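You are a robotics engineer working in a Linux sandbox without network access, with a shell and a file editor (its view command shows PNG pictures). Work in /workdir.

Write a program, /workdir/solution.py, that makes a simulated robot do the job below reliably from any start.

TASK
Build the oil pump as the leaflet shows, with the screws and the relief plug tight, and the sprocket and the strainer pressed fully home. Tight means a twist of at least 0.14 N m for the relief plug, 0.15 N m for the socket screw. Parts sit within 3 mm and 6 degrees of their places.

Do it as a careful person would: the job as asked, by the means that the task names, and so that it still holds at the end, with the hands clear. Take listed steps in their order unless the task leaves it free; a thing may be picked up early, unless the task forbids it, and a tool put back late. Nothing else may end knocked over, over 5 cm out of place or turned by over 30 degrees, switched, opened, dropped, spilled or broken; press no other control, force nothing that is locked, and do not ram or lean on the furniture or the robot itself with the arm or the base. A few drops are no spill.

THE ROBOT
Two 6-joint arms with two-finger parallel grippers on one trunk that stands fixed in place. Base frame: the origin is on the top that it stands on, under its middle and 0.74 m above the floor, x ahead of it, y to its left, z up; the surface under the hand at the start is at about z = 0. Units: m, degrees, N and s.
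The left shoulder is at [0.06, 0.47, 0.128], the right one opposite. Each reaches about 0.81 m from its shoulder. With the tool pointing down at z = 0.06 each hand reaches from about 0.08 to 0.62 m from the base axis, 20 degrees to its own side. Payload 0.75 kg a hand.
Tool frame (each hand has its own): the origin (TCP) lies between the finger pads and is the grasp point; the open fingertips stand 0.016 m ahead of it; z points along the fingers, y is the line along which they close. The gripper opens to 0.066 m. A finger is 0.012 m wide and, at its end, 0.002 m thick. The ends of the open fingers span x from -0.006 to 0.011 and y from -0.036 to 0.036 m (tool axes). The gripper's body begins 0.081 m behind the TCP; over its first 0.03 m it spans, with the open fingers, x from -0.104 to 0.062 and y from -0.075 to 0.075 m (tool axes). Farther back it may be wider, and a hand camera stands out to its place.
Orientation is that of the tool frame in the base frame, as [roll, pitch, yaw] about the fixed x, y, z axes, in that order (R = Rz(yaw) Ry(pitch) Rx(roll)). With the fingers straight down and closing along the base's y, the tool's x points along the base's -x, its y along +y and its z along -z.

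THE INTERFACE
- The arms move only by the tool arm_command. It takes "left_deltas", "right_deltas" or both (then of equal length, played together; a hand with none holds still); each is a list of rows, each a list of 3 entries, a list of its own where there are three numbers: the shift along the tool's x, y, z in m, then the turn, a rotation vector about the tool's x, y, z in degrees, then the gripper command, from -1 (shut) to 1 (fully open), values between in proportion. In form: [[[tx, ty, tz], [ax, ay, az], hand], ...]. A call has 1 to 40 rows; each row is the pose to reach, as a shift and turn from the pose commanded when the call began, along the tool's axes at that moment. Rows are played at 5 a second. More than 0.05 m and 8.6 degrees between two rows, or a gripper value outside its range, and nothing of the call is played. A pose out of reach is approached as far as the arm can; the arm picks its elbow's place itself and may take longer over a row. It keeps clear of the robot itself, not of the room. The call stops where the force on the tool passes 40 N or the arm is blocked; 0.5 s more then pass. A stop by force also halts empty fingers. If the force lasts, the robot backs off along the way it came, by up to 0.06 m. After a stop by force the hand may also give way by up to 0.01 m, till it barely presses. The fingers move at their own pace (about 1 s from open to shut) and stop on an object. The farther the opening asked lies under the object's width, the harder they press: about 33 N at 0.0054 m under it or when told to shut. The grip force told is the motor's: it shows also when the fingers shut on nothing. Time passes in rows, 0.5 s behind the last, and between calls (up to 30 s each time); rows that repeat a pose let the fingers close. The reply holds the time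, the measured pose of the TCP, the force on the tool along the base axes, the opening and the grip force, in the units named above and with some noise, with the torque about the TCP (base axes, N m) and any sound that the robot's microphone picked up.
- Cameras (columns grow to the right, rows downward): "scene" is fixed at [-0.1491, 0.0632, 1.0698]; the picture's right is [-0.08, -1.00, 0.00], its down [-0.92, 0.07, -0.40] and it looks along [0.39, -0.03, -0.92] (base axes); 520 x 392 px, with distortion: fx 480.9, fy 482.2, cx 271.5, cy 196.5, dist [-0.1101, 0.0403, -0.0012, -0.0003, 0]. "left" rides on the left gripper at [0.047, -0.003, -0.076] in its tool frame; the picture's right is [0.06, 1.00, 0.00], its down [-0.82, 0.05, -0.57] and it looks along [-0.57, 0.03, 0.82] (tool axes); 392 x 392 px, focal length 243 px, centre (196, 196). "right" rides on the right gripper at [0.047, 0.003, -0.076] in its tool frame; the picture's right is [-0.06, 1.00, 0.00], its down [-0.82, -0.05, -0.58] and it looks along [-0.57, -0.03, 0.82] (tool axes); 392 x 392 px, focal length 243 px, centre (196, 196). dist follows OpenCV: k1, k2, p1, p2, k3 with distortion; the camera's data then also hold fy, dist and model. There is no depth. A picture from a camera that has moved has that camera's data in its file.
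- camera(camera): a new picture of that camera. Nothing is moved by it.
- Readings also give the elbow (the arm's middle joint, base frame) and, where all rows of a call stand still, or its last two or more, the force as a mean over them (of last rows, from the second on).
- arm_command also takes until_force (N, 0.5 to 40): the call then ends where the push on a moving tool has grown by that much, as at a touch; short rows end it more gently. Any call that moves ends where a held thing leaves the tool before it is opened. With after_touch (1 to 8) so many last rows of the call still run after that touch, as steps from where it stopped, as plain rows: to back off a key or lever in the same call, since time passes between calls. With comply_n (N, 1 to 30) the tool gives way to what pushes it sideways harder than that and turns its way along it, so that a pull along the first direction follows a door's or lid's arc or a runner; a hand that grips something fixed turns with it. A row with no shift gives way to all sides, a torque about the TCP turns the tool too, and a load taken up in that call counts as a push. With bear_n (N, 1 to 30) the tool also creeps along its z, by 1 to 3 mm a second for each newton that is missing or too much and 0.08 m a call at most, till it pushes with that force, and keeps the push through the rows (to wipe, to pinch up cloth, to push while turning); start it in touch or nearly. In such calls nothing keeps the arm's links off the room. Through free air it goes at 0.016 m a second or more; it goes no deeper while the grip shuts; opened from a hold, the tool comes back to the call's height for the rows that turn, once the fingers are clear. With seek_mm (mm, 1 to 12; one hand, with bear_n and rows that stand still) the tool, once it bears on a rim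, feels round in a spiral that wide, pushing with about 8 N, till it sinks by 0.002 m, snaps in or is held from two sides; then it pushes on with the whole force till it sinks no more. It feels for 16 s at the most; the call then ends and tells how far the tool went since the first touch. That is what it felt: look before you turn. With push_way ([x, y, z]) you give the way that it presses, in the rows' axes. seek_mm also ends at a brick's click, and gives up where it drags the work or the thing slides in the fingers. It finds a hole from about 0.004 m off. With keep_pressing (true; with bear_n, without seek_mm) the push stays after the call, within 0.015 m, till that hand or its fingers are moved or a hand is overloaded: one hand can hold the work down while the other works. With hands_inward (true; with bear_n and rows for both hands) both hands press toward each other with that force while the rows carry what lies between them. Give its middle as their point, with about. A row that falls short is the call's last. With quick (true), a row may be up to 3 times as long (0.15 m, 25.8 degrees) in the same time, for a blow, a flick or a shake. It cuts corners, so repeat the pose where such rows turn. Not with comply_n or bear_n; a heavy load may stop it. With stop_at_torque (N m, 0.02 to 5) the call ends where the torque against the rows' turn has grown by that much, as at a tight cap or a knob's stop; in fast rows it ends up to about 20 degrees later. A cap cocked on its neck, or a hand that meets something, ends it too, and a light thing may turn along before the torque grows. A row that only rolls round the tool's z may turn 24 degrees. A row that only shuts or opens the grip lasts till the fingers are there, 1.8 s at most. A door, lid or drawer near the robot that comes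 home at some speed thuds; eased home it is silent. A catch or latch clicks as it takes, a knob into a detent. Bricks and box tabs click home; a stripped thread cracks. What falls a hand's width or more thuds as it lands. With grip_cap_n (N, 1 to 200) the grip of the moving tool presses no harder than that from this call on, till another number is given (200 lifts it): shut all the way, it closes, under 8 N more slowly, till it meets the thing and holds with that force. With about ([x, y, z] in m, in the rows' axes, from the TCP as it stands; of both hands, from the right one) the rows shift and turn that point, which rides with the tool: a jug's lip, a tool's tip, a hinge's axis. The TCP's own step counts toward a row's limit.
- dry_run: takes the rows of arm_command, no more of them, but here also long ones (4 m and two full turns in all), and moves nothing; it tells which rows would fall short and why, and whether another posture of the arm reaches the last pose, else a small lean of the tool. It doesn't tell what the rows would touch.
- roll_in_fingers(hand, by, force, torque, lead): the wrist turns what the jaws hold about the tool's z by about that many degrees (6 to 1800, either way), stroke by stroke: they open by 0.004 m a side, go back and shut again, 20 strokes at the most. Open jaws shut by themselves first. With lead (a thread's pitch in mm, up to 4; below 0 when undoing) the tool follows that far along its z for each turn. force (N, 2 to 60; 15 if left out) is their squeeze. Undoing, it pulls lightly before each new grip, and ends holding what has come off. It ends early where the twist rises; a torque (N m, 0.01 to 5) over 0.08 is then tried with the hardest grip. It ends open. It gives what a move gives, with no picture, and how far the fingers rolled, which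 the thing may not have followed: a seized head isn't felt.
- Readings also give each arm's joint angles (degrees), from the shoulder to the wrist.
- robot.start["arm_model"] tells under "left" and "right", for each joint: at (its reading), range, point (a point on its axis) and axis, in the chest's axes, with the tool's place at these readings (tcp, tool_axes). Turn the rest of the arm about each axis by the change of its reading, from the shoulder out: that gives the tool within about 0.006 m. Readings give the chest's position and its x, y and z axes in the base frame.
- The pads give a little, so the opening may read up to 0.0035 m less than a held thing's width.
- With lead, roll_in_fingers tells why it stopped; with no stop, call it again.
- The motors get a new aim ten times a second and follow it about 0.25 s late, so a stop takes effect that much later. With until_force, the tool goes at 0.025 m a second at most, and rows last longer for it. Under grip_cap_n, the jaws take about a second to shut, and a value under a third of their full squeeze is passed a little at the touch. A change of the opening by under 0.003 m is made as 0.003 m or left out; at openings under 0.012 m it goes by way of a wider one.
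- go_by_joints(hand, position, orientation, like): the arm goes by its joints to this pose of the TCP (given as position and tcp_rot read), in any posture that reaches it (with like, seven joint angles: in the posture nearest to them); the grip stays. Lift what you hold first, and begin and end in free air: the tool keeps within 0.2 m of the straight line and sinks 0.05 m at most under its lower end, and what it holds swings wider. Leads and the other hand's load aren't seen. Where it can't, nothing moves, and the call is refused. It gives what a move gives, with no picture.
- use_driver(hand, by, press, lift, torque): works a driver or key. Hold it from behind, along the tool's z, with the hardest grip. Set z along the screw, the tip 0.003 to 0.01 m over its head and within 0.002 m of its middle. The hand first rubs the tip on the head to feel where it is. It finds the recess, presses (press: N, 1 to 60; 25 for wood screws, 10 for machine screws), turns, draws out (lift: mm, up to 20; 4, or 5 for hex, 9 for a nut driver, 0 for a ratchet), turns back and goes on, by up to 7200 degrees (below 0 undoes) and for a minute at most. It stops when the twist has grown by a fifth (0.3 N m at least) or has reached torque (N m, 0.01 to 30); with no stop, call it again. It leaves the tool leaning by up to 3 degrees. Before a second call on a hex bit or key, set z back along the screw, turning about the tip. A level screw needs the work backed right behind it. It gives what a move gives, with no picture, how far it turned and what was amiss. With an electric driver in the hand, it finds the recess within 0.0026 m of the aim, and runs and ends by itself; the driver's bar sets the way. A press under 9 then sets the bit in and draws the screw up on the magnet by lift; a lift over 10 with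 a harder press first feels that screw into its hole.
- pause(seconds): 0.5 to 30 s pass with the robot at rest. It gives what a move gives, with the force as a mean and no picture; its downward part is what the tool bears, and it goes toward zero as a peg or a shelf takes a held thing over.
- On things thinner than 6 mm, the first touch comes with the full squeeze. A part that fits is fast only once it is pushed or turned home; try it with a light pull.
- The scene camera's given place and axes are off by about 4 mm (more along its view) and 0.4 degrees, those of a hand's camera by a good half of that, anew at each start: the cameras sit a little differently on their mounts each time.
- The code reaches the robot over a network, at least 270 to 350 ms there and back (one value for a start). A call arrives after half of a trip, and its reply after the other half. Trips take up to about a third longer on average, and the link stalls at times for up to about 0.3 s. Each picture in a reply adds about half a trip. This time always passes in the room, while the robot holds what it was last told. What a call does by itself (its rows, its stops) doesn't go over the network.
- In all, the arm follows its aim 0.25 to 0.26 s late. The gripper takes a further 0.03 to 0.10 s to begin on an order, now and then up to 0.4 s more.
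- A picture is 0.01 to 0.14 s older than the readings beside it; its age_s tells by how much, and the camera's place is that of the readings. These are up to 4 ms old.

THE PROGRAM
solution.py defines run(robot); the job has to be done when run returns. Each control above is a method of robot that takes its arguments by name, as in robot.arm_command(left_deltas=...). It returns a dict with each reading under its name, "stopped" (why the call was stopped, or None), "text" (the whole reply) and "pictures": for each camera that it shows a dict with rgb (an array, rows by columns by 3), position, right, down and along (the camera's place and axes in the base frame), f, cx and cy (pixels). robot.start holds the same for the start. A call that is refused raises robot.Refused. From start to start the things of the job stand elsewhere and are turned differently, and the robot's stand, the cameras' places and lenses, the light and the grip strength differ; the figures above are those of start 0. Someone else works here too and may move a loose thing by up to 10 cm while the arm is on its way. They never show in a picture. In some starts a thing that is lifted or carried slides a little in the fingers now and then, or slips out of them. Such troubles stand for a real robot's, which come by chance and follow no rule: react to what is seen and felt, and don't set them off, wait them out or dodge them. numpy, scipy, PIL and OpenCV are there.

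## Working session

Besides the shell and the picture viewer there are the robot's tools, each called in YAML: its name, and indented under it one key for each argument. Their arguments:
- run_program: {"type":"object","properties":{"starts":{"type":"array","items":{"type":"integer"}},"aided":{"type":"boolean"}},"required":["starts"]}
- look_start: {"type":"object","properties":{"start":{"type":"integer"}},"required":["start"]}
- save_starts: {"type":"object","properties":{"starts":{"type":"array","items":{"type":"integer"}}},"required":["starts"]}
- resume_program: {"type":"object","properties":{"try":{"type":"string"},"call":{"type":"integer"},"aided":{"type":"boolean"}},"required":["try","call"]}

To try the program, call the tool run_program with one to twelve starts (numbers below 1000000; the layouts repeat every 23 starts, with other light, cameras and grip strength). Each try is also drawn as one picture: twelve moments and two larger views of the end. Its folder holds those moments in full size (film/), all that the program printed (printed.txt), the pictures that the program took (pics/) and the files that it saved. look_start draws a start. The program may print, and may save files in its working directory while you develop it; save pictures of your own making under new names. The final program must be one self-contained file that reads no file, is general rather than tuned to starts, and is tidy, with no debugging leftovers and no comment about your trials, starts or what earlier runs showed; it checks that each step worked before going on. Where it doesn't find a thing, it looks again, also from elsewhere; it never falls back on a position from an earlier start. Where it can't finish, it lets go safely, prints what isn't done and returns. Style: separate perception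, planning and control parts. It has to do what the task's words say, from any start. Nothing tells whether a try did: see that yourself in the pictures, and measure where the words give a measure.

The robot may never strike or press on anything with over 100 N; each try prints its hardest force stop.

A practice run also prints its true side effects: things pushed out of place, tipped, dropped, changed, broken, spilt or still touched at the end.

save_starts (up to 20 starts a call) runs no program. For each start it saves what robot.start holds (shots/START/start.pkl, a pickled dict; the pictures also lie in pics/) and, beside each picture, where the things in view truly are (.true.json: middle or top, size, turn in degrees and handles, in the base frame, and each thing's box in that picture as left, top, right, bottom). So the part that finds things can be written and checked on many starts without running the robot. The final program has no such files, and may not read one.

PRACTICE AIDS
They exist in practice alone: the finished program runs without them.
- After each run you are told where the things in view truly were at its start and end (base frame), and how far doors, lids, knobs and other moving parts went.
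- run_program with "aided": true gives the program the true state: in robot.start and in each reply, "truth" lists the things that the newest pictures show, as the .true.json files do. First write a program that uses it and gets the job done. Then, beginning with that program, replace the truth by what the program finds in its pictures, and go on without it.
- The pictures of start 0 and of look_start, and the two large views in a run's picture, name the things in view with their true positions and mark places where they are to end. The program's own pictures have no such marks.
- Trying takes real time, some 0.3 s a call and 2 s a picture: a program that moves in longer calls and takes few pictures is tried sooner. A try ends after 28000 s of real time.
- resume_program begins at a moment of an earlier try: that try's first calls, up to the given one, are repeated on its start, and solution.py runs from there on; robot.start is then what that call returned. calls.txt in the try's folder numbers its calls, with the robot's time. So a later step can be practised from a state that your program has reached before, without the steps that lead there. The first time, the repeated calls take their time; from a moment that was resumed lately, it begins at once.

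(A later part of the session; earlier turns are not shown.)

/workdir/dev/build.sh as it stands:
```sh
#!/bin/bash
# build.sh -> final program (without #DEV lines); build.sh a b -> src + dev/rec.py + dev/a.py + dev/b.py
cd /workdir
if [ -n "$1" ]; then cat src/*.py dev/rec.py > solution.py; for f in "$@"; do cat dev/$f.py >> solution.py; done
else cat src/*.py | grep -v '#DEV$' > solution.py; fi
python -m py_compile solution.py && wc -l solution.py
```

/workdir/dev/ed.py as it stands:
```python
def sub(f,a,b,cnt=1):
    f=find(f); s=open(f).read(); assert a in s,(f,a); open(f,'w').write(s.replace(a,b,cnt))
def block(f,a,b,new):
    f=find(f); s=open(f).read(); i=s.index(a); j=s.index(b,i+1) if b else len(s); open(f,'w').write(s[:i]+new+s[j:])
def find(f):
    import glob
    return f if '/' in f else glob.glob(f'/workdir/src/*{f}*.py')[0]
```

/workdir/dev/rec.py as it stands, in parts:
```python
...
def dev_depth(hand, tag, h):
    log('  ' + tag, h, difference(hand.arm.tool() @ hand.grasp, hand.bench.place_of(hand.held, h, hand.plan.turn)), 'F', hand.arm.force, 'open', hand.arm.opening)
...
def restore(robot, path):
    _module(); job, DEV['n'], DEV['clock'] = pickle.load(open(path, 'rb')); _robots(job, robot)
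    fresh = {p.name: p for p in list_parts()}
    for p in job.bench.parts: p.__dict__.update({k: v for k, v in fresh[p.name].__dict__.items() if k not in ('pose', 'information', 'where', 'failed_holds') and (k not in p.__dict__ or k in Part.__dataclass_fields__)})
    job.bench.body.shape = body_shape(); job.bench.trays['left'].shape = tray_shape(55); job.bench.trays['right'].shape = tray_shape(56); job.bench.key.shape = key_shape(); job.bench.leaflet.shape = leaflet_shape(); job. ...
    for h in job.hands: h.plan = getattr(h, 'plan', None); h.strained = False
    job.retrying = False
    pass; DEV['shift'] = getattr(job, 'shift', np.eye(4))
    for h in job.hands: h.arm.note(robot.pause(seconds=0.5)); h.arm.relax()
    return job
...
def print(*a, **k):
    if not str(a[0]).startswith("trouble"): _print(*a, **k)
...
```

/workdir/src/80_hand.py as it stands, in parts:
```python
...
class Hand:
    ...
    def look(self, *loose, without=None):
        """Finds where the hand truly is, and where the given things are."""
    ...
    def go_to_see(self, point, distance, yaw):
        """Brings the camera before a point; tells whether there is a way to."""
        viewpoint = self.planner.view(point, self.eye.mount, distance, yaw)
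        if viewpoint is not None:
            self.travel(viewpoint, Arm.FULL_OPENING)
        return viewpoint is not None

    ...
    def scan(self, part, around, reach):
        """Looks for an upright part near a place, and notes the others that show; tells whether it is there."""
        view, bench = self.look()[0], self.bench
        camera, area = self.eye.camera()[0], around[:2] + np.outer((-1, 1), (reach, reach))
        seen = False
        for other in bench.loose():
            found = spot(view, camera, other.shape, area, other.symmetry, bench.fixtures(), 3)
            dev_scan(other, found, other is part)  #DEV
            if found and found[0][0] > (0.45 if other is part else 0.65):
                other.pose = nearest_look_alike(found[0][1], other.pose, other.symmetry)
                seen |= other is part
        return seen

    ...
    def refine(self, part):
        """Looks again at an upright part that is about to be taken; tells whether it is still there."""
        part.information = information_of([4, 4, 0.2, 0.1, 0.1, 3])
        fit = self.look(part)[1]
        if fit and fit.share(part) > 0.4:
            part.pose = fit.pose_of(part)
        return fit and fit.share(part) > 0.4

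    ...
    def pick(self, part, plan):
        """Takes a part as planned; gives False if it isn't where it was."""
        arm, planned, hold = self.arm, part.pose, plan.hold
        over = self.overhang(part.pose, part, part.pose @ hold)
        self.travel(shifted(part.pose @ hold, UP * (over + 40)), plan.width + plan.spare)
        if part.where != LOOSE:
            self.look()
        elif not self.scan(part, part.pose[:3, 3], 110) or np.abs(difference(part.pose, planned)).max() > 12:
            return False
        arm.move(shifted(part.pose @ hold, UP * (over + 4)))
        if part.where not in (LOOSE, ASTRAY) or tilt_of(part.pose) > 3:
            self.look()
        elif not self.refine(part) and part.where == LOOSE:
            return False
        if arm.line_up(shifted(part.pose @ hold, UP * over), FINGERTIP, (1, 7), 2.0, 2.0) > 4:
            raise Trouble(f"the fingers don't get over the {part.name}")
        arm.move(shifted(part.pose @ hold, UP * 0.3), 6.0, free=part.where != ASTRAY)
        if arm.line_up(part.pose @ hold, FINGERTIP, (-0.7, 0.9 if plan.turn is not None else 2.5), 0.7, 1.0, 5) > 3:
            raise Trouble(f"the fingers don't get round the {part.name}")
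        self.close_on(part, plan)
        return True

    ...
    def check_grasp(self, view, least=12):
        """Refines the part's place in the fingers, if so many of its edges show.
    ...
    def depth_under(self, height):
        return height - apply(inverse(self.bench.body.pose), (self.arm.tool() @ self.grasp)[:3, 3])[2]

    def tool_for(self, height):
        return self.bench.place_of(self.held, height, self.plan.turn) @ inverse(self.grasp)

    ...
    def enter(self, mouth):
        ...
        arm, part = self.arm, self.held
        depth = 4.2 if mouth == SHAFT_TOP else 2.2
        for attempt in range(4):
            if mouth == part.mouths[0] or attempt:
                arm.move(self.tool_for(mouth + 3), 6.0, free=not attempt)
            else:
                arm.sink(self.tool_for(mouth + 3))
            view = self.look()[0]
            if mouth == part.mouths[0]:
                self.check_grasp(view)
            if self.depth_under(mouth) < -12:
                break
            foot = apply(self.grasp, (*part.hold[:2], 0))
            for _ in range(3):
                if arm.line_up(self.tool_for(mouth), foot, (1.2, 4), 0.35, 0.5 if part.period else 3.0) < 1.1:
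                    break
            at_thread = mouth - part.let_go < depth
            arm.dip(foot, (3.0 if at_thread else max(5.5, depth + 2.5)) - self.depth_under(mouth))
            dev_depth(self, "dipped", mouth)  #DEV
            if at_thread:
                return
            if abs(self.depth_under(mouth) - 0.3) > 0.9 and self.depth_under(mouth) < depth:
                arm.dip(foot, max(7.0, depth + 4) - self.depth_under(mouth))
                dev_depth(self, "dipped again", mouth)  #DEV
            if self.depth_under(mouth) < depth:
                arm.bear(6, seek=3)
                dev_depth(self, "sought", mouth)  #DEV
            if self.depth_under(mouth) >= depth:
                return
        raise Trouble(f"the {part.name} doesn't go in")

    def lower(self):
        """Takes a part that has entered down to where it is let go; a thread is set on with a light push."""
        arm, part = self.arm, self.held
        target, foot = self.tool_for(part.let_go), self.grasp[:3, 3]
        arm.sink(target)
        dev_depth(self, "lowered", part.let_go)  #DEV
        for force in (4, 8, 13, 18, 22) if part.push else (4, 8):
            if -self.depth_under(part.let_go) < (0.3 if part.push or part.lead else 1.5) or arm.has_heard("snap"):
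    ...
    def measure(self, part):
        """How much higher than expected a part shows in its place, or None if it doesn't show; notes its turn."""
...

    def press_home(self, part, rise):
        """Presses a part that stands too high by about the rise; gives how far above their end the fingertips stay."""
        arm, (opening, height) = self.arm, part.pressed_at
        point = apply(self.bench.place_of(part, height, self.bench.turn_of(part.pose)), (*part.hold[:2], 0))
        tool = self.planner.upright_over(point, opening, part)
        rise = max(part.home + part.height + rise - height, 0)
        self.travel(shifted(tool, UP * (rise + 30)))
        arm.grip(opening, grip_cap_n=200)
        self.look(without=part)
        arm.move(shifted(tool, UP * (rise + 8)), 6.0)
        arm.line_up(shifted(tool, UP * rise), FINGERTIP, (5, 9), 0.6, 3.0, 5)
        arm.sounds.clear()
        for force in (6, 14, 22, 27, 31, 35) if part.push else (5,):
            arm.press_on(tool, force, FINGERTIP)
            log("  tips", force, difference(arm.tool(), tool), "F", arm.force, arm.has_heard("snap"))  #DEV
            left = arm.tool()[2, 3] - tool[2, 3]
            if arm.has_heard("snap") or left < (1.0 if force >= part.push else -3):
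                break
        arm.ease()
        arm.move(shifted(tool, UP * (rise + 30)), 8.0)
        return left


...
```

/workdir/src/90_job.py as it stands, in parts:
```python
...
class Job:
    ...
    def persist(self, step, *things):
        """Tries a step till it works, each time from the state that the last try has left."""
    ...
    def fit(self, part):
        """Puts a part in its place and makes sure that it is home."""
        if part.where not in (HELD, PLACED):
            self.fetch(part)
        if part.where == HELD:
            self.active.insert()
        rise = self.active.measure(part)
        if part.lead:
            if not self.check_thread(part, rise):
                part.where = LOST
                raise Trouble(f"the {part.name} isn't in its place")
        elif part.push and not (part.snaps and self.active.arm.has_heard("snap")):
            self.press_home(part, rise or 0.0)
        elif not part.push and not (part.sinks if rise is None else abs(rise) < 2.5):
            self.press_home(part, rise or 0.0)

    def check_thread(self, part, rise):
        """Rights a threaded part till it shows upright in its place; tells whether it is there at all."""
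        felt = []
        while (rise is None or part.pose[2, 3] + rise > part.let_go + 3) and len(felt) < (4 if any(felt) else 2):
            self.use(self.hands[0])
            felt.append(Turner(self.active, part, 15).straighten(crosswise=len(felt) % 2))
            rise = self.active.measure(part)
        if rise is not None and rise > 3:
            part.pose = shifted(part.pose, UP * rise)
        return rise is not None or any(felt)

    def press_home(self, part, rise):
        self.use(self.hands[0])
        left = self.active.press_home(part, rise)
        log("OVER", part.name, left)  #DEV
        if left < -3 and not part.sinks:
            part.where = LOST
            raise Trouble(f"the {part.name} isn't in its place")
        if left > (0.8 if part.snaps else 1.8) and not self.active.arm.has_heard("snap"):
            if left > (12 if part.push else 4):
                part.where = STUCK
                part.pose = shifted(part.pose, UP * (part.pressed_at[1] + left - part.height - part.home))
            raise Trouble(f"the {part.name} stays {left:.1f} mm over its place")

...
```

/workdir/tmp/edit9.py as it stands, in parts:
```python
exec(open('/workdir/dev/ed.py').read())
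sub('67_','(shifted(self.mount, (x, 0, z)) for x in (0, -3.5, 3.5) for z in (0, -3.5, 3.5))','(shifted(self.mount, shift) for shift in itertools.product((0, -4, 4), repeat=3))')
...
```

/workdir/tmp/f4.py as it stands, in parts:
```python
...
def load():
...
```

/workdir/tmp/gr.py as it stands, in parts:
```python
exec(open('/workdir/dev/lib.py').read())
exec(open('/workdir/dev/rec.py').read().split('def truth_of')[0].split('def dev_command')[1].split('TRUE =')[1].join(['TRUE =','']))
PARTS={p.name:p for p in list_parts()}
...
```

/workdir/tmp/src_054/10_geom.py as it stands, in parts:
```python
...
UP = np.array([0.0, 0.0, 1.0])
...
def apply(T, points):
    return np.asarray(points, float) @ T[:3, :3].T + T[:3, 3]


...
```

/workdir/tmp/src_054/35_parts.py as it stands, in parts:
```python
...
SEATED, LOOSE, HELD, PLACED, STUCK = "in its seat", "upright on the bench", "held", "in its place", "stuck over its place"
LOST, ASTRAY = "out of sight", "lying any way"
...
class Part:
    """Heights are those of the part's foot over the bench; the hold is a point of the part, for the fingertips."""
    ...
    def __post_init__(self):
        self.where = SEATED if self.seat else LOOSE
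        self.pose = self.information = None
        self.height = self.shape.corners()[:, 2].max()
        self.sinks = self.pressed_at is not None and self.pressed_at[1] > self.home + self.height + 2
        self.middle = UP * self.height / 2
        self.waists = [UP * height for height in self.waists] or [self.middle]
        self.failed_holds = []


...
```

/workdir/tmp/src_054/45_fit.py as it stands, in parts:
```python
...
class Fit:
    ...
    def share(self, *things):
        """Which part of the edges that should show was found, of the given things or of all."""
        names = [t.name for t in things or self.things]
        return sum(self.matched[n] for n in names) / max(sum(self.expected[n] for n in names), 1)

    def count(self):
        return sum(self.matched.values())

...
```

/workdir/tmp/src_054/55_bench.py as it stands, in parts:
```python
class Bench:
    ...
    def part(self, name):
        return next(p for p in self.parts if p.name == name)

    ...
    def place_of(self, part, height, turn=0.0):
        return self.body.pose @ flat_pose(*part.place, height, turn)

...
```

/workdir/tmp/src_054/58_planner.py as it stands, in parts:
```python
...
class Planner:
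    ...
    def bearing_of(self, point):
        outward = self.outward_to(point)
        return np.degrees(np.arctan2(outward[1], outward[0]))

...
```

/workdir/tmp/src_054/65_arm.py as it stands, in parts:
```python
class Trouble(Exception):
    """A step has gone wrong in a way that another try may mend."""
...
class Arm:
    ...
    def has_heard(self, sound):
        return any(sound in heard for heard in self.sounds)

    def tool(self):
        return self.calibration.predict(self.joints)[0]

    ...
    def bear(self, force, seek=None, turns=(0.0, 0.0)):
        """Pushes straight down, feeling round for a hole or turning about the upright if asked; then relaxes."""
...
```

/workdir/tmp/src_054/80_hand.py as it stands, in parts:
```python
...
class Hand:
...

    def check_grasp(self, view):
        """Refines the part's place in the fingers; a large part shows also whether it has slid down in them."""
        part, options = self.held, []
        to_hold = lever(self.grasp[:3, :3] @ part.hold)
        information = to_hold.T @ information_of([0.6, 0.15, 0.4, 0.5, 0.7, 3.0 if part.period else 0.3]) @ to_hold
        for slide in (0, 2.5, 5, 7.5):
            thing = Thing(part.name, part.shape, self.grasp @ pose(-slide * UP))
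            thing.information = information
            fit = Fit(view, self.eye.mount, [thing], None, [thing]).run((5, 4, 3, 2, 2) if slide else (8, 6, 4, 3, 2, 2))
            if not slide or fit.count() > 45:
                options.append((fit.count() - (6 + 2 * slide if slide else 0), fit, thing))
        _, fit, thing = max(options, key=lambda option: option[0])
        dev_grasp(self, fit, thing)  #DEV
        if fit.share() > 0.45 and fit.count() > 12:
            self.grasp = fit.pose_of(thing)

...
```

```bash
cd /workdir && cp tmp/src_054/80_hand.py src/80_hand.py && cat > tmp/edit10.py <<'E'
exec(open('/workdir/dev/ed.py').read())
sub('/workdir/dev/rec.py',"; h.strained = False","")
sub('80_','''    def check_grasp(self, view):
        """Refines the part's place in the fingers; a large part shows also whether it has slid down in them."""
''','''    def check_grasp(self, view, large_only=False):
        """Refines the part's place in the fingers; a large part shows also whether it has slid down in them."""
''')
sub('80_','fit.share() > 0.45 and fit.count() > 12:','fit.share() > 0.45 and fit.count() > (45 if large_only else 12):')
sub('80_','''            if mouth == part.mouths[0]:
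                self.check_grasp(view)
''','''            if mouth == part.mouths[0]:
                self.check_grasp(view, large_only=True)  # the hole's rim would pass for the foot of a small part
''')
sub('80_','''            if self.depth_under(mouth) < depth:
                arm.bear(6, seek=3)
                dev_depth(self, "sought", mouth)  #DEV
            if self.depth_under(mouth) >= depth:
                return
        raise''','''            if self.depth_under(mouth) >= depth:
                return
            arm.bear(6, seek=3)
            dev_depth(self, "sought", mouth)  #DEV
            aside = (apply(arm.tool(), foot) - apply(self.tool_for(mouth), foot))[:2]
            if self.depth_under(mouth) >= 4.2 and np.hypot(*aside) < 5.5:
                return
            if part.hold[2] > part.width:  # a slender part may have swung in the fingers and is to be taken afresh
                self.plan = replace(self.plan, turn=None)
                break
        raise''')
sub('80_','''        if part.where != LOOSE:
            self.look()
        elif not self.scan''','''        fixes = []
        if part.where != LOOSE:
            fixes.append(self.look()[1])
        elif not self.scan''')
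sub('80_','''            self.look()
        elif not self.refine(part) and part.where == LOOSE:
            return False
''','''            fixes.append(self.look()[1])
        elif not self.refine(part) and part.where == LOOSE:
            return False
        if part.where == SEATED and not any(fixes):
            raise Trouble(f"the tray of the {part.name} doesn't show")
''')
sub('80_','''    def press_home(self, part, rise):
        """Presses a part''','''    def measure_from_round_about(self, part):
        """Measures a part from other sides, till it shows."""
        point = apply(part.pose, UP * part.height)
        for turn in (0, 60, -60):
            if self.go_to_see(point, 140, self.planner.bearing_of(point) + turn):
                if (rise := self.measure(part)) is not None:
                    return rise
        return None

    def press_home(self, part, rise):
        """Presses a part''')
sub('80_','left < (1.0 if force >= part.push else -3):','left < (part.leeway if force >= part.push else -3):')
sub('35_','''        self.middle = UP''','''        self.leeway = 0.8 if self.snaps else 1.8
        self.middle = UP''')
sub('90_','left > (0.8 if part.snaps else 1.8) and','left > part.leeway and')
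block('90_','''        rise = self.active.measure(part)
        if part.lead:''','''    def check_thread''','''        rise = self.active.measure(part)
        if part.lead:
            there = self.check_thread(part, rise)
        elif part.sinks or (part.snaps and self.active.arm.has_heard("snap")):
            there = True
        else:
            rise = self.active.measure_from_round_about(part) if rise is None else rise
            there = rise is not None
        if not there:
            part.where = LOST
            raise Trouble(f"the {part.name} isn't in its place")
        if part.push and not (part.snaps and self.active.arm.has_heard("snap")):
            self.press_home(part, rise)
        elif not (part.push or part.lead) and rise is not None and abs(rise) >= 2.5:
            self.press_home(part, rise)

''')
E
python tmp/edit10.py; sed -n '/    def fit(self, part)/,/def tighten/p' src/90_job.py
```

```text
    def fit(self, part):
        """Puts a part in its place and makes sure that it is home."""
        if part.where not in (HELD, PLACED):
            self.fetch(part)
        if part.where == HELD:
            self.active.insert()
        rise = self.active.measure(part)
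        if part.lead:
            there = self.check_thread(part, rise)
        elif part.sinks or (part.snaps and self.active.arm.has_heard("snap")):
            there = True
        else:
            rise = self.active.measure_from_round_about(part) if rise is None else rise
            there = rise is not None
        if not there:
            part.where = LOST
            raise Trouble(f"the {part.name} isn't in its place")
        if part.push and not (part.snaps and self.active.arm.has_heard("snap")):
            self.press_home(part, rise)
        elif not (part.push or part.lead) and rise is not None and abs(rise) >= 2.5:
            self.press_home(part, rise)

    def check_thread(self, part, rise):
        """Rights a threaded part till it shows upright in its place; tells whether it is there at all."""
        felt = []
        while (rise is None or part.pose[2, 3] + rise > part.let_go + 3) and len(felt) < (4 if any(felt) else 2):
            self.use(self.hands[0])
            felt.append(Turner(self.active, part, 15).straighten(crosswise=len(felt) % 2))
            rise = self.active.measure(part)
        if rise is not None and rise > 3:
            part.pose = shifted(part.pose, UP * rise)
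        return rise is not None or any(felt)

    def press_home(self, part, rise):
        self.use(self.hands[0])
        left = self.active.press_home(part, rise)
        log("OVER", part.name, left)  #DEV
        if left < -3 and not part.sinks:
            part.where = LOST
            raise Trouble(f"the {part.name} isn't in its place")
        if left > part.leeway and not self.active.arm.has_heard("snap"):
            if left > (12 if part.push else 4):
                part.where = STUCK
                part.pose = shifted(part.pose, UP * (part.pressed_at[1] + left - part.height - part.home))
            raise Trouble(f"the {part.name} stays {left:.1f} mm over its place")

    def tighten(self, part):
```

```bash
cd /workdir && cat > tmp/edit11.py <<'E'
exec(open('/workdir/dev/ed.py').read())
block('90_','''        rise = self.active.measure(part)
        if part.lead:''','''    def check_thread''','''        rise = self.active.measure(part)
        if part.snaps and self.active.arm.has_heard("snap"):
            return
        if rise is None and not (part.lead or part.sinks):
            rise = self.active.measure_from_round_about(part)
        if not (self.check_thread(part, rise) if part.lead else part.sinks or rise is not None):
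            part.where = LOST
            raise Trouble(f"the {part.name} isn't in its place")
        if part.push or (not part.lead and rise is not None and abs(rise) >= 2.5):
            self.press_home(part, rise)

''')
sub('/workdir/dev/rec.py',"(k not in p.__dict__ or k in Part.__dataclass_fields__)","(k not in p.__dict__ or k in Part.__dataclass_fields__)")
E
python tmp/edit11.py; cat > dev/e9.py <<'E'
def experiment(robot):
    job = restore(robot, '/workdir/runs/057_start88/cp_03.pkl'); h = job.hands[0]; part = job.bench.part('idler pin')
    job.active = h; part.pose, part.where = job.bench.place_of(part, part.home), PLACED; h.arm.asked_opening = h.arm.opening
    print(job.persist(job.fit, part))
E
dev/build.sh e9; cp -r src tmp/src_060
```

```text
2632 solution.py
```

resume_program:
  try: "055_start88"
  call: 68
  aided: true

```text
start 88: the program ran to its end; ended at 2247 s after 654 calls; force stops 0; side effects: none; picture: runs/061_start88/film.png
truly, at the start (base frame, m): idler pin middle [0.3, 0.295, 0.023], turned -90.0 degrees; drive gear middle [0.3, 0.349, 0.05], turned -90.0 degrees; idler gear middle [0.213, 0.431, 0.012], turned -76.0 degrees; relief piston middle [0.275, -0.104, 0.015], turned -90.0 degrees; relief spring middle [0.275, -0.14, 0.015], turned -90.0 degrees; pump cover middle [0.318, 0.508, 0.014], turned -69.0 degrees; shaft seal middle [0.112, -0.218, 0.005], turned -99.0 degrees; relief plug middle [0.225, -0.178, 0.019], turned -90.0 degrees; chain sprocket middle [0.303, -0.288, 0.009], turned -94.0 degrees; oil strainer middle [0.21, 0.35, 0.044], turned -90.0 degrees; socket screw middle [0.207, -0.14, 0.018], turned -90.0 degrees; socket screw middle [0.207, -0.104, 0.018], turned -90.0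 degrees; socket screw middle [0.241, -0.14, 0.018], turned -90.0 degrees; socket screw middle [0.241, -0.104, 0.018], turned -90.0 degrees; hex key middle [0.307, -0.178, 0.07], turned -90.0 degrees; leaflet middle [0.512, 0.116, 0.133], turned -97.0 degrees
truly, at the end (base frame, m): idler pin middle [0.247, 0.087, 0.038], turned -107.0 degrees; drive gear middle [0.3, 0.349, 0.05], turned -90.0 degrees; idler gear middle [0.213, 0.431, 0.012], turned -76.0 degrees; relief piston middle [0.275, -0.104, 0.015], turned -90.0 degrees; relief spring middle [0.275, -0.14, 0.015], turned -90.0 degrees; pump cover middle [0.318, 0.508, 0.014], turned -69.0 degrees; shaft seal middle [0.112, -0.218, 0.005], turned -99.0 degrees; dowel middle [0.247, 0.29, 0.016], turned -90.0 degrees; dowel middle [0.207, 0.29, 0.016], turned -90.0 degrees; relief plug middle [0.225, -0.178, 0.019], turned -90.0 degrees; chain sprocket middle [0.303, -0.288, 0.009], turned -94.0 degrees; oil strainer middle [0.21, 0.35, 0.044], turned -90.0 degrees; socket screw middle [0.207, -0.14, 0.018], turned -90.0 degrees; socket screw middle [0.207, -0.104, 0.018], turned -90.0 degrees; socket screw middle [0.241, -0.14, 0.018], turned -90.0 degrees; socket screw middle [0.241, -0.104, 0.018], turned -90.0 degrees
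False
```

```bash
cd /workdir && cut -c1-220 runs/061_start88/log.txt | grep -v "route\|line_up" | head -70
```

```text
  37    155   look#0 (0.81, 337) [-0.89 -0.43  0.93 -0.02  0.   -0.01] 
  37    155   measured idler pin [(0.23, 3.1), (0.22, 4.3), (0.21, 5.8), (0.13, 15.3), (0.16, 17.6)] true-believed [-7.82  8.31  2.39] yaw -107.0 (-0.0) tilt 57 z [0.02, 0.055]
  39    159   look#1 (0.81, 740) [0.58 0.06 0.05 0.06 0.07 0.08] 
  39    159   measured idler pin [(0.38, -0.1), (0.32, 4.2), (0.36, 9.6), (0.38, 11.6), (0.39, 13.1)] true-believed [-8.33  7.6  -7.62] yaw -107.0 (0.0) tilt 57 z [0.02, 0.055]
  41    162   look#2 (0.85, 508) [ 0.02 -0.22 -0.14  0.07 -0.05  0.02] 
  41    162   measured idler pin [(0.27, 0.2), (0.28, 7.0), (0.33, 9.7), (0.33, 11.2), (0.24, 17.9)] true-believed [-8.08  7.97 -4.16] yaw -107.0 (-0.0) tilt 57 z [0.02, 0.055]
  43    167   look#3 (0.78, 695) [ 0.23  0.17  0.12 -0.01  0.07  0.08] 
  43    167   measured idler pin [(0.19, 0.3), (0.21, 5.9), (0.26, 9.1), (0.26, 11.2), (0.32, 13.3)] true-believed [-8.63  7.79 -7.81] yaw -107.0 (-0.0) tilt 57 z [0.02, 0.055]
  43    167 TROUBLE the idler pin isn't in its place ['fit']
  47    176   look#4 (0.81, 804) [-0.15  0.05 -0.56 -0.11 -0.06 -0.01] 
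  49    182   look#5 (0.94, 30) [ 0.   -0.73 -0.23  0.01  0.05  0.05] 
  51    185   look#6 (0.86, 38) [-0.33 -0.05 -0.21  0.01  0.08  0.04] 
  53    188   look#7 (0.91, 32) [ 0.1   0.   -0.08  0.01  0.02  0.03] 
  53    188   HUNT idler pin rough 0.51 score 0.75 filled 0.62 at [412.33 -90.5    6.05] tilt 89.99 true-believed [-159.25  173.65   32.13] yaw -107.0 (-43.8) tilt 57 z [0.02, 0.055]
  53    188 TROUBLE the idler pin can't be taken ['fit', 'fetch', 'plan']
  58    206   look#8 (0.91, 194) [ 0.34  0.22  0.32  0.02  0.07 -0.02] 
  61    218   look#9 (0.9, 219) [ 0.61 -0.35 -0.75 -0.12  0.03  0.11] 
  64    233   look#10 (0.8, 331) [ 3.61  0.11  0.1  -0.17  0.14  0.26] 
  66    242   look#11 (0.94, 233) [-0.91 -0.13 -0.55  0.16  0.04 -0.09] 
  66    242   HUNT idler pin rough 0.65 score 0.38 filled -0.04 at [ 338.63 -145.79   29.3 ] tilt 0.01 true-believed [-85.53 228.93   8.9 ] yaw -107.0 (-0.1) tilt 57 z [0.02, 0.055]
  69    256   look#12 (0.9, 305) [-0.51 -0.04  0.04 -0.12  0.07 -0.09] 
  72    267   look#13 (0.9, 698) [-0.64  0.5   0.51 -0.14 -0.02 -0.12] 
  74    270   look#14 (0.91, 740) [-0.06  0.   -0.16 -0.01  0.01 -0.02] 
  74    270   HUNT idler pin rough 0.46 score 0.32 filled 0.03 at [325.46 -25.36  24.55] tilt 5.02 true-believed [-72.44 108.49  13.51] yaw -107.0 (19.8) tilt 57 z [0.02, 0.055]
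  76    278   look#15 None [0. 0. 0. 0. 0. 0.] 
  78    284   look#16 (0.98, 62) [-0.24 -0.08  0.27 -0.05  0.06 -0.01] 
  81    296   look#17 (0.81, 299) [-0.06 -0.2  -0.35  0.11  0.   -0.06] 
  84    307   look#18 (1.0, 65) [-0.06 -0.34  0.44  0.03 -0.    0.13] 
  84    307   HUNT idler pin rough 0.51 score 0.55 filled 0.41 at [414.22 -89.14   5.95] tilt 90.0 true-believed [-161.14  172.3    32.23] yaw -107.0 (-35.3) tilt 57 z [0.02, 0.055]
  84    307 idler pin right cost 18.55 tool [-180.     15.   -125.28] turn None tilt 90
  86    320   look#19 None [0. 0. 0. 0. 0. 0.] 
  88    323   look#20 None [0. 0. 0. 0. 0. 0.] 
  91    329   gripped idler pin 0.0 moved [ 0.23 -1.18  0.7   0.16 -0.01 -0.02]
  91    329 TROUBLE the fingers have missed the idler pin ['fit', 'fetch', 'pick', 'close_on']
  96    340   look#21 (0.91, 195) [-0.17 -0.11 -0.27 -0.02  0.13 -0.03] 
  99    352   look#22 (0.87, 209) [-0.27 -0.49 -0.11 -0.11  0.02  0.06] 
 102    366   look#23 (0.81, 335) [ 1.84  0.34  0.28 -0.08  0.06  0.13] 
 104    376   look#24 (0.9, 159) [-0.6   0.05 -0.85  0.04  0.07  0.03] 
 104    376   HUNT idler pin rough 0.79 score 0.26 filled -0.48 at [ 330.2  -168.59   33.28] tilt 0.02 true-believed [-77.09 251.72   4.95] yaw -107.0 (-0.0) tilt 57 z [0.02, 0.055]
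 106    387   look#25 (0.85, 368) [ 0.33 -0.61  0.06  0.27 -0.03  0.01] 
 109    397   look#26 (0.89, 451) [-0.21 -0.14 -0.02  0.04 -0.07 -0.06] 
 111    401   look#27 (0.9, 529) [-0.03  0.33 -0.35  0.07 -0.04  0.06] 
 111    401   HUNT idler pin rough 0.6 score 0.51 filled 0.0 at [ 281.83 -109.49   33.04] tilt 0.14 true-believed [-28.76 192.6    5.09] yaw -107.0 (-0.2) tilt 57 z [0.02, 0.055]
 113    408   look#28 None [0. 0. 0. 0. 0. 0.] 
 115    414   look#29 (0.88, 671) [-0.11 -0.05  0.43 -0.01 -0.03 -0.05] 
 117    421   look#30 (1.0, 45) [ 0.23 -0.29  0.42 -0.07 -0.    0.03] 
 119    429   look#31 (0.8, 36) [-0.11 -0.25 -0.15 -0.05  0.   -0.02] 
 121    435   look#32 (0.56, 30) [-0.21 -0.37  0.02 -0.04  0.05  0.01] 
 121    435   HUNT idler pin rough 0.47 score 0.17 filled 0.0 at [421.38 -79.46  18.63] tilt 0.02 true-believed [-168.32  162.63   19.54] yaw -107.0 (-0.0) tilt 57 z [0.02, 0.055]
 123    443   look#33 (0.89, 342) [-0.09  0.49 -0.05  0.03 -0.07  0.01] 
 125    447   look#34 (0.89, 1041) [-0.23 -0.16 -0.26 -0.11 -0.28 -0.12] 
 127    450   look#35 (0.91, 987) [-0.14  0.01  0.02  0.02 -0.    0.03] 
 127    450   HUNT idler pin rough 0.46 score 0.32 filled 0.1 at [210.94 -23.87  13.99] tilt 90.0 true-believed [ 42.09 106.91  24.01] yaw -107.0 (0.2) tilt 57 z [0.02, 0.055]
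 129    457   look#36 (0.92, 367) [-0.26 -0.6  -0.81  0.12  0.1   0.06] 
 131    463   look#37 (0.93, 482) [ 0.42 -0.34  0.29  0.12  0.    0.  ] 
 133    469   look#38 (0.9, 473) [-0.22 -0.23 -0.53  0.06 -0.   -0.04] 
 135    475   look#39 (0.94, 440) [-0.17 -0.03 -0.    0.09  0.01  0.09] 
 135    475   HUNT idler pin rough 0.62 score 0.53 filled -0.0 at [ 248.77 -144.83   33.15] tilt 0.01 true-believed [  4.32 227.92   5.01] yaw -107.0 (-0.0) tilt 57 z [0.02, 0.055]
 137    481   look#40 (0.96, 432) [-0.05 -0.15  0.03  0.02  0.02 -0.07] 
 139    486   look#41 (0.91, 510) [-0.05  0.17 -0.11  0.01 -0.09 -0.05] 
 141    491   look#42 (0.91, 729) [-0.14  0.14 -0.36  0.03 -0.04  0.02] 
 141    491   HUNT idler pin rough 0.52 score 0.48 filled -0.0 at [ 214.13 -145.25   33.29] tilt 0.08 true-believed [ 38.96 228.32   4.85] yaw -107.0 (0.2) tilt 57 z [0.02, 0.055]
 143    499   look#43 (0.69, 125) [ 0.1  -0.94 -0.28 -0.06 -0.02 -0.05] 
 145    509   look#44 (0.91, 135) [-0.35 -0.24 -0.42  0.02  0.03 -0.03] 
 148    521   look#45 (0.85, 311) [-0.17 -0.73  0.59 -0.21 -0.07 -0.11] 
 150    530   look#46 (0.79, 506) [-0.47 -0.19  0.13 -0.08 -0.04  0.07] 
 150    530   HUNT idler pin rough 0.48 score 0.43 filled 0.17 at [ 315.31 -185.79   33.01] tilt 0.02 true-believed [-62.2  268.92   5.23] yaw -107.0 (-0.1) tilt 57 z [0.02, 0.055]
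 153    542   look#47 (0.92, 80) [ 0.03  0.8  -0.17  0.09  0.06  0.11] 
 154    550     ! left {} a pose is out of its reach left hand out of reach, approached as far as the arm can: row 20 (row 20: the arm would meet the robot's body; short by 0.017 m and 0.0 degrees)
 155    551 TROUBLE the left arm was stopped: a pose is out of its reach ['hunt', 'sight', 'go_to_see', 'travel', 'follow', 'play']
```

```bash
cd /workdir; python - <<'E'
import pickle,glob,numpy as np,re
for f in sorted(glob.glob('runs/0[345]*/rec.pkl')):
    try: st,L=pickle.load(open(f,'rb'))
    except Exception: continue
    for i,(n,k,r) in enumerate(L):
        if isinstance(r,dict) and 'left the tool' in str(r.get('stopped')):
            side='left' if 'left_deltas' in k else 'right'
            lg=f.replace('rec.pkl','log.txt'); cur=''
            for l in open(lg):
                m=re.match(r'\s*(\d+)\s+\d+ (\w[\w ]*?) (left|right) cost',l)
                if m and int(m[1])<=i+1: cur=m[2]
            print(f.split('/')[1],i,cur,side,np.round(np.array(r[side+'_position'])*1000),len(k[side+'_deltas']),r['stopped'][11:18],r.get('heard'))
E
```

```text
032_start8 78  left [172.   1.  82.] 2 row 2 ( None
033_start8 26  left [170.   1.  80.] 2 row 2 ( None
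037_start0 753 screw 4 left [290.  56.  81.] 2 row 2 ( None
037_start4 504 screw 4 left [291. 139.  84.] 2 row 2 ( None
037_start4 604 screw 4 left [226.  56.  80.] 2 row 1 ( None
037_start4 707 screw 4 left [232. 135.  83.] 16 row 15  None
039_start1 73 drive gear left [300. 219. 197.] 22 row 11  None
041_start13 42 idler pin left [303. 298.  87.] 8 row 5 ( None
041_start9 357 cover left [301. 291. 158.] 24 row 15  None
043_start2 545 screw 4 left [291. 142.  86.] 16 row 15  None
043_start2 679 screw 4 left [233.  50.  88.] 16 row 15  None
043_start9 723 screw 4 left [286.  48.  88.] 16 row 3 ( None
045_start9 16  left [286.  48.  86.] 5 row 3 ( None
047_start1 402 screw 1 left [ 206. -106.   61.] 8 row 6 ( None
047_start1 968 sprocket right [ 257. -295.   43.] 8 row 7 ( None
047_start12 101 idler gear left [299. 478.  72.] 7 row 7 ( None
047_start16 830 sprocket right [ 258. -315.   41.] 8 row 8 ( None
047_start36 576 screw 2 right [231.  45.  91.] 5 row 5 ( None
047_start7 720 screw 4 left [243. 156.  81.] 16 row 14  None
051_start37 357 cover left [332. 491. 111.] 22 row 5 ( None
051_start59 258 relief plug right [ 222. -177.   50.] 8 row 7 ( None
052_start56 1050 strainer left [211. 353. 144.] 5 row 5 ( NoneTraceback (most recent call last):
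  File "<stdin>", line 12, in <module>
KeyError: 'right_deltas'
```

```bash
cd /workdir && cat dev/build.sh && ls src dev && wc -l src/*
```

```text
#!/bin/bash
# build.sh -> final program (without #DEV lines); build.sh a b -> src + dev/rec.py + dev/a.py + dev/b.py
cd /workdir
if [ -n "$1" ]; then cat src/*.py dev/rec.py > solution.py; for f in "$@"; do cat dev/$f.py >> solution.py; done
else cat src/*.py | grep -v '#DEV$' > solution.py; fi
python -m py_compile solution.py && wc -l solution.py
dev:
an1.py
an10.py
an2.py
an3.py
an4.py
an5.py
an6.py
an7.py
an8.py
an9.py
ba0.py
base0.py
build.sh
cal.py
cal1.py
cal2.py
cal3.py
e1.py
e2.py
e3.py
e4.py
e5.py
e6.py
e7.py
e8.py
e9.py
ed.py
exp1.py
exp10.py
exp11.py
exp12.py
exp13.py
exp14.py
exp15.py
exp16.py
exp17.py
exp18.py
exp19.py
exp2.py
exp20.py
exp21.py
exp3.py
exp4.py
exp5.py
exp6.py
exp7.py
exp8.py
exp9.py
hunt.py
kin.py
leads.py
leads2.py
lg.sh
lib.py
mont.py
ok.py
p.py
rec.py
scrap.py
see.py
sl.py
st.py
tr.py

src:
00_head.py
10_geom.py
20_shape.py
30_things.py
35_parts.py
40_view.py
45_fit.py
55_bench.py
56_search.py
57_overview.py
58_planner.py
60_chain.py
62_calibration.py
65_arm.py
67_eye.py
80_hand.py
90_job.py
    16 src/00_head.py
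   139 src/10_geom.py
   177 src/20_shape.py
   174 src/30_things.py
    81 src/35_parts.py
    88 src/40_view.py
   234 src/45_fit.py
    53 src/55_bench.py
   131 src/56_search.py
    48 src/57_overview.py
   262 src/58_planner.py
    76 src/60_chain.py
    63 src/62_calibration.py
   269 src/65_arm.py
    50 src/67_eye.py
   449 src/80_hand.py
   228 src/90_job.py
  2538 total
```

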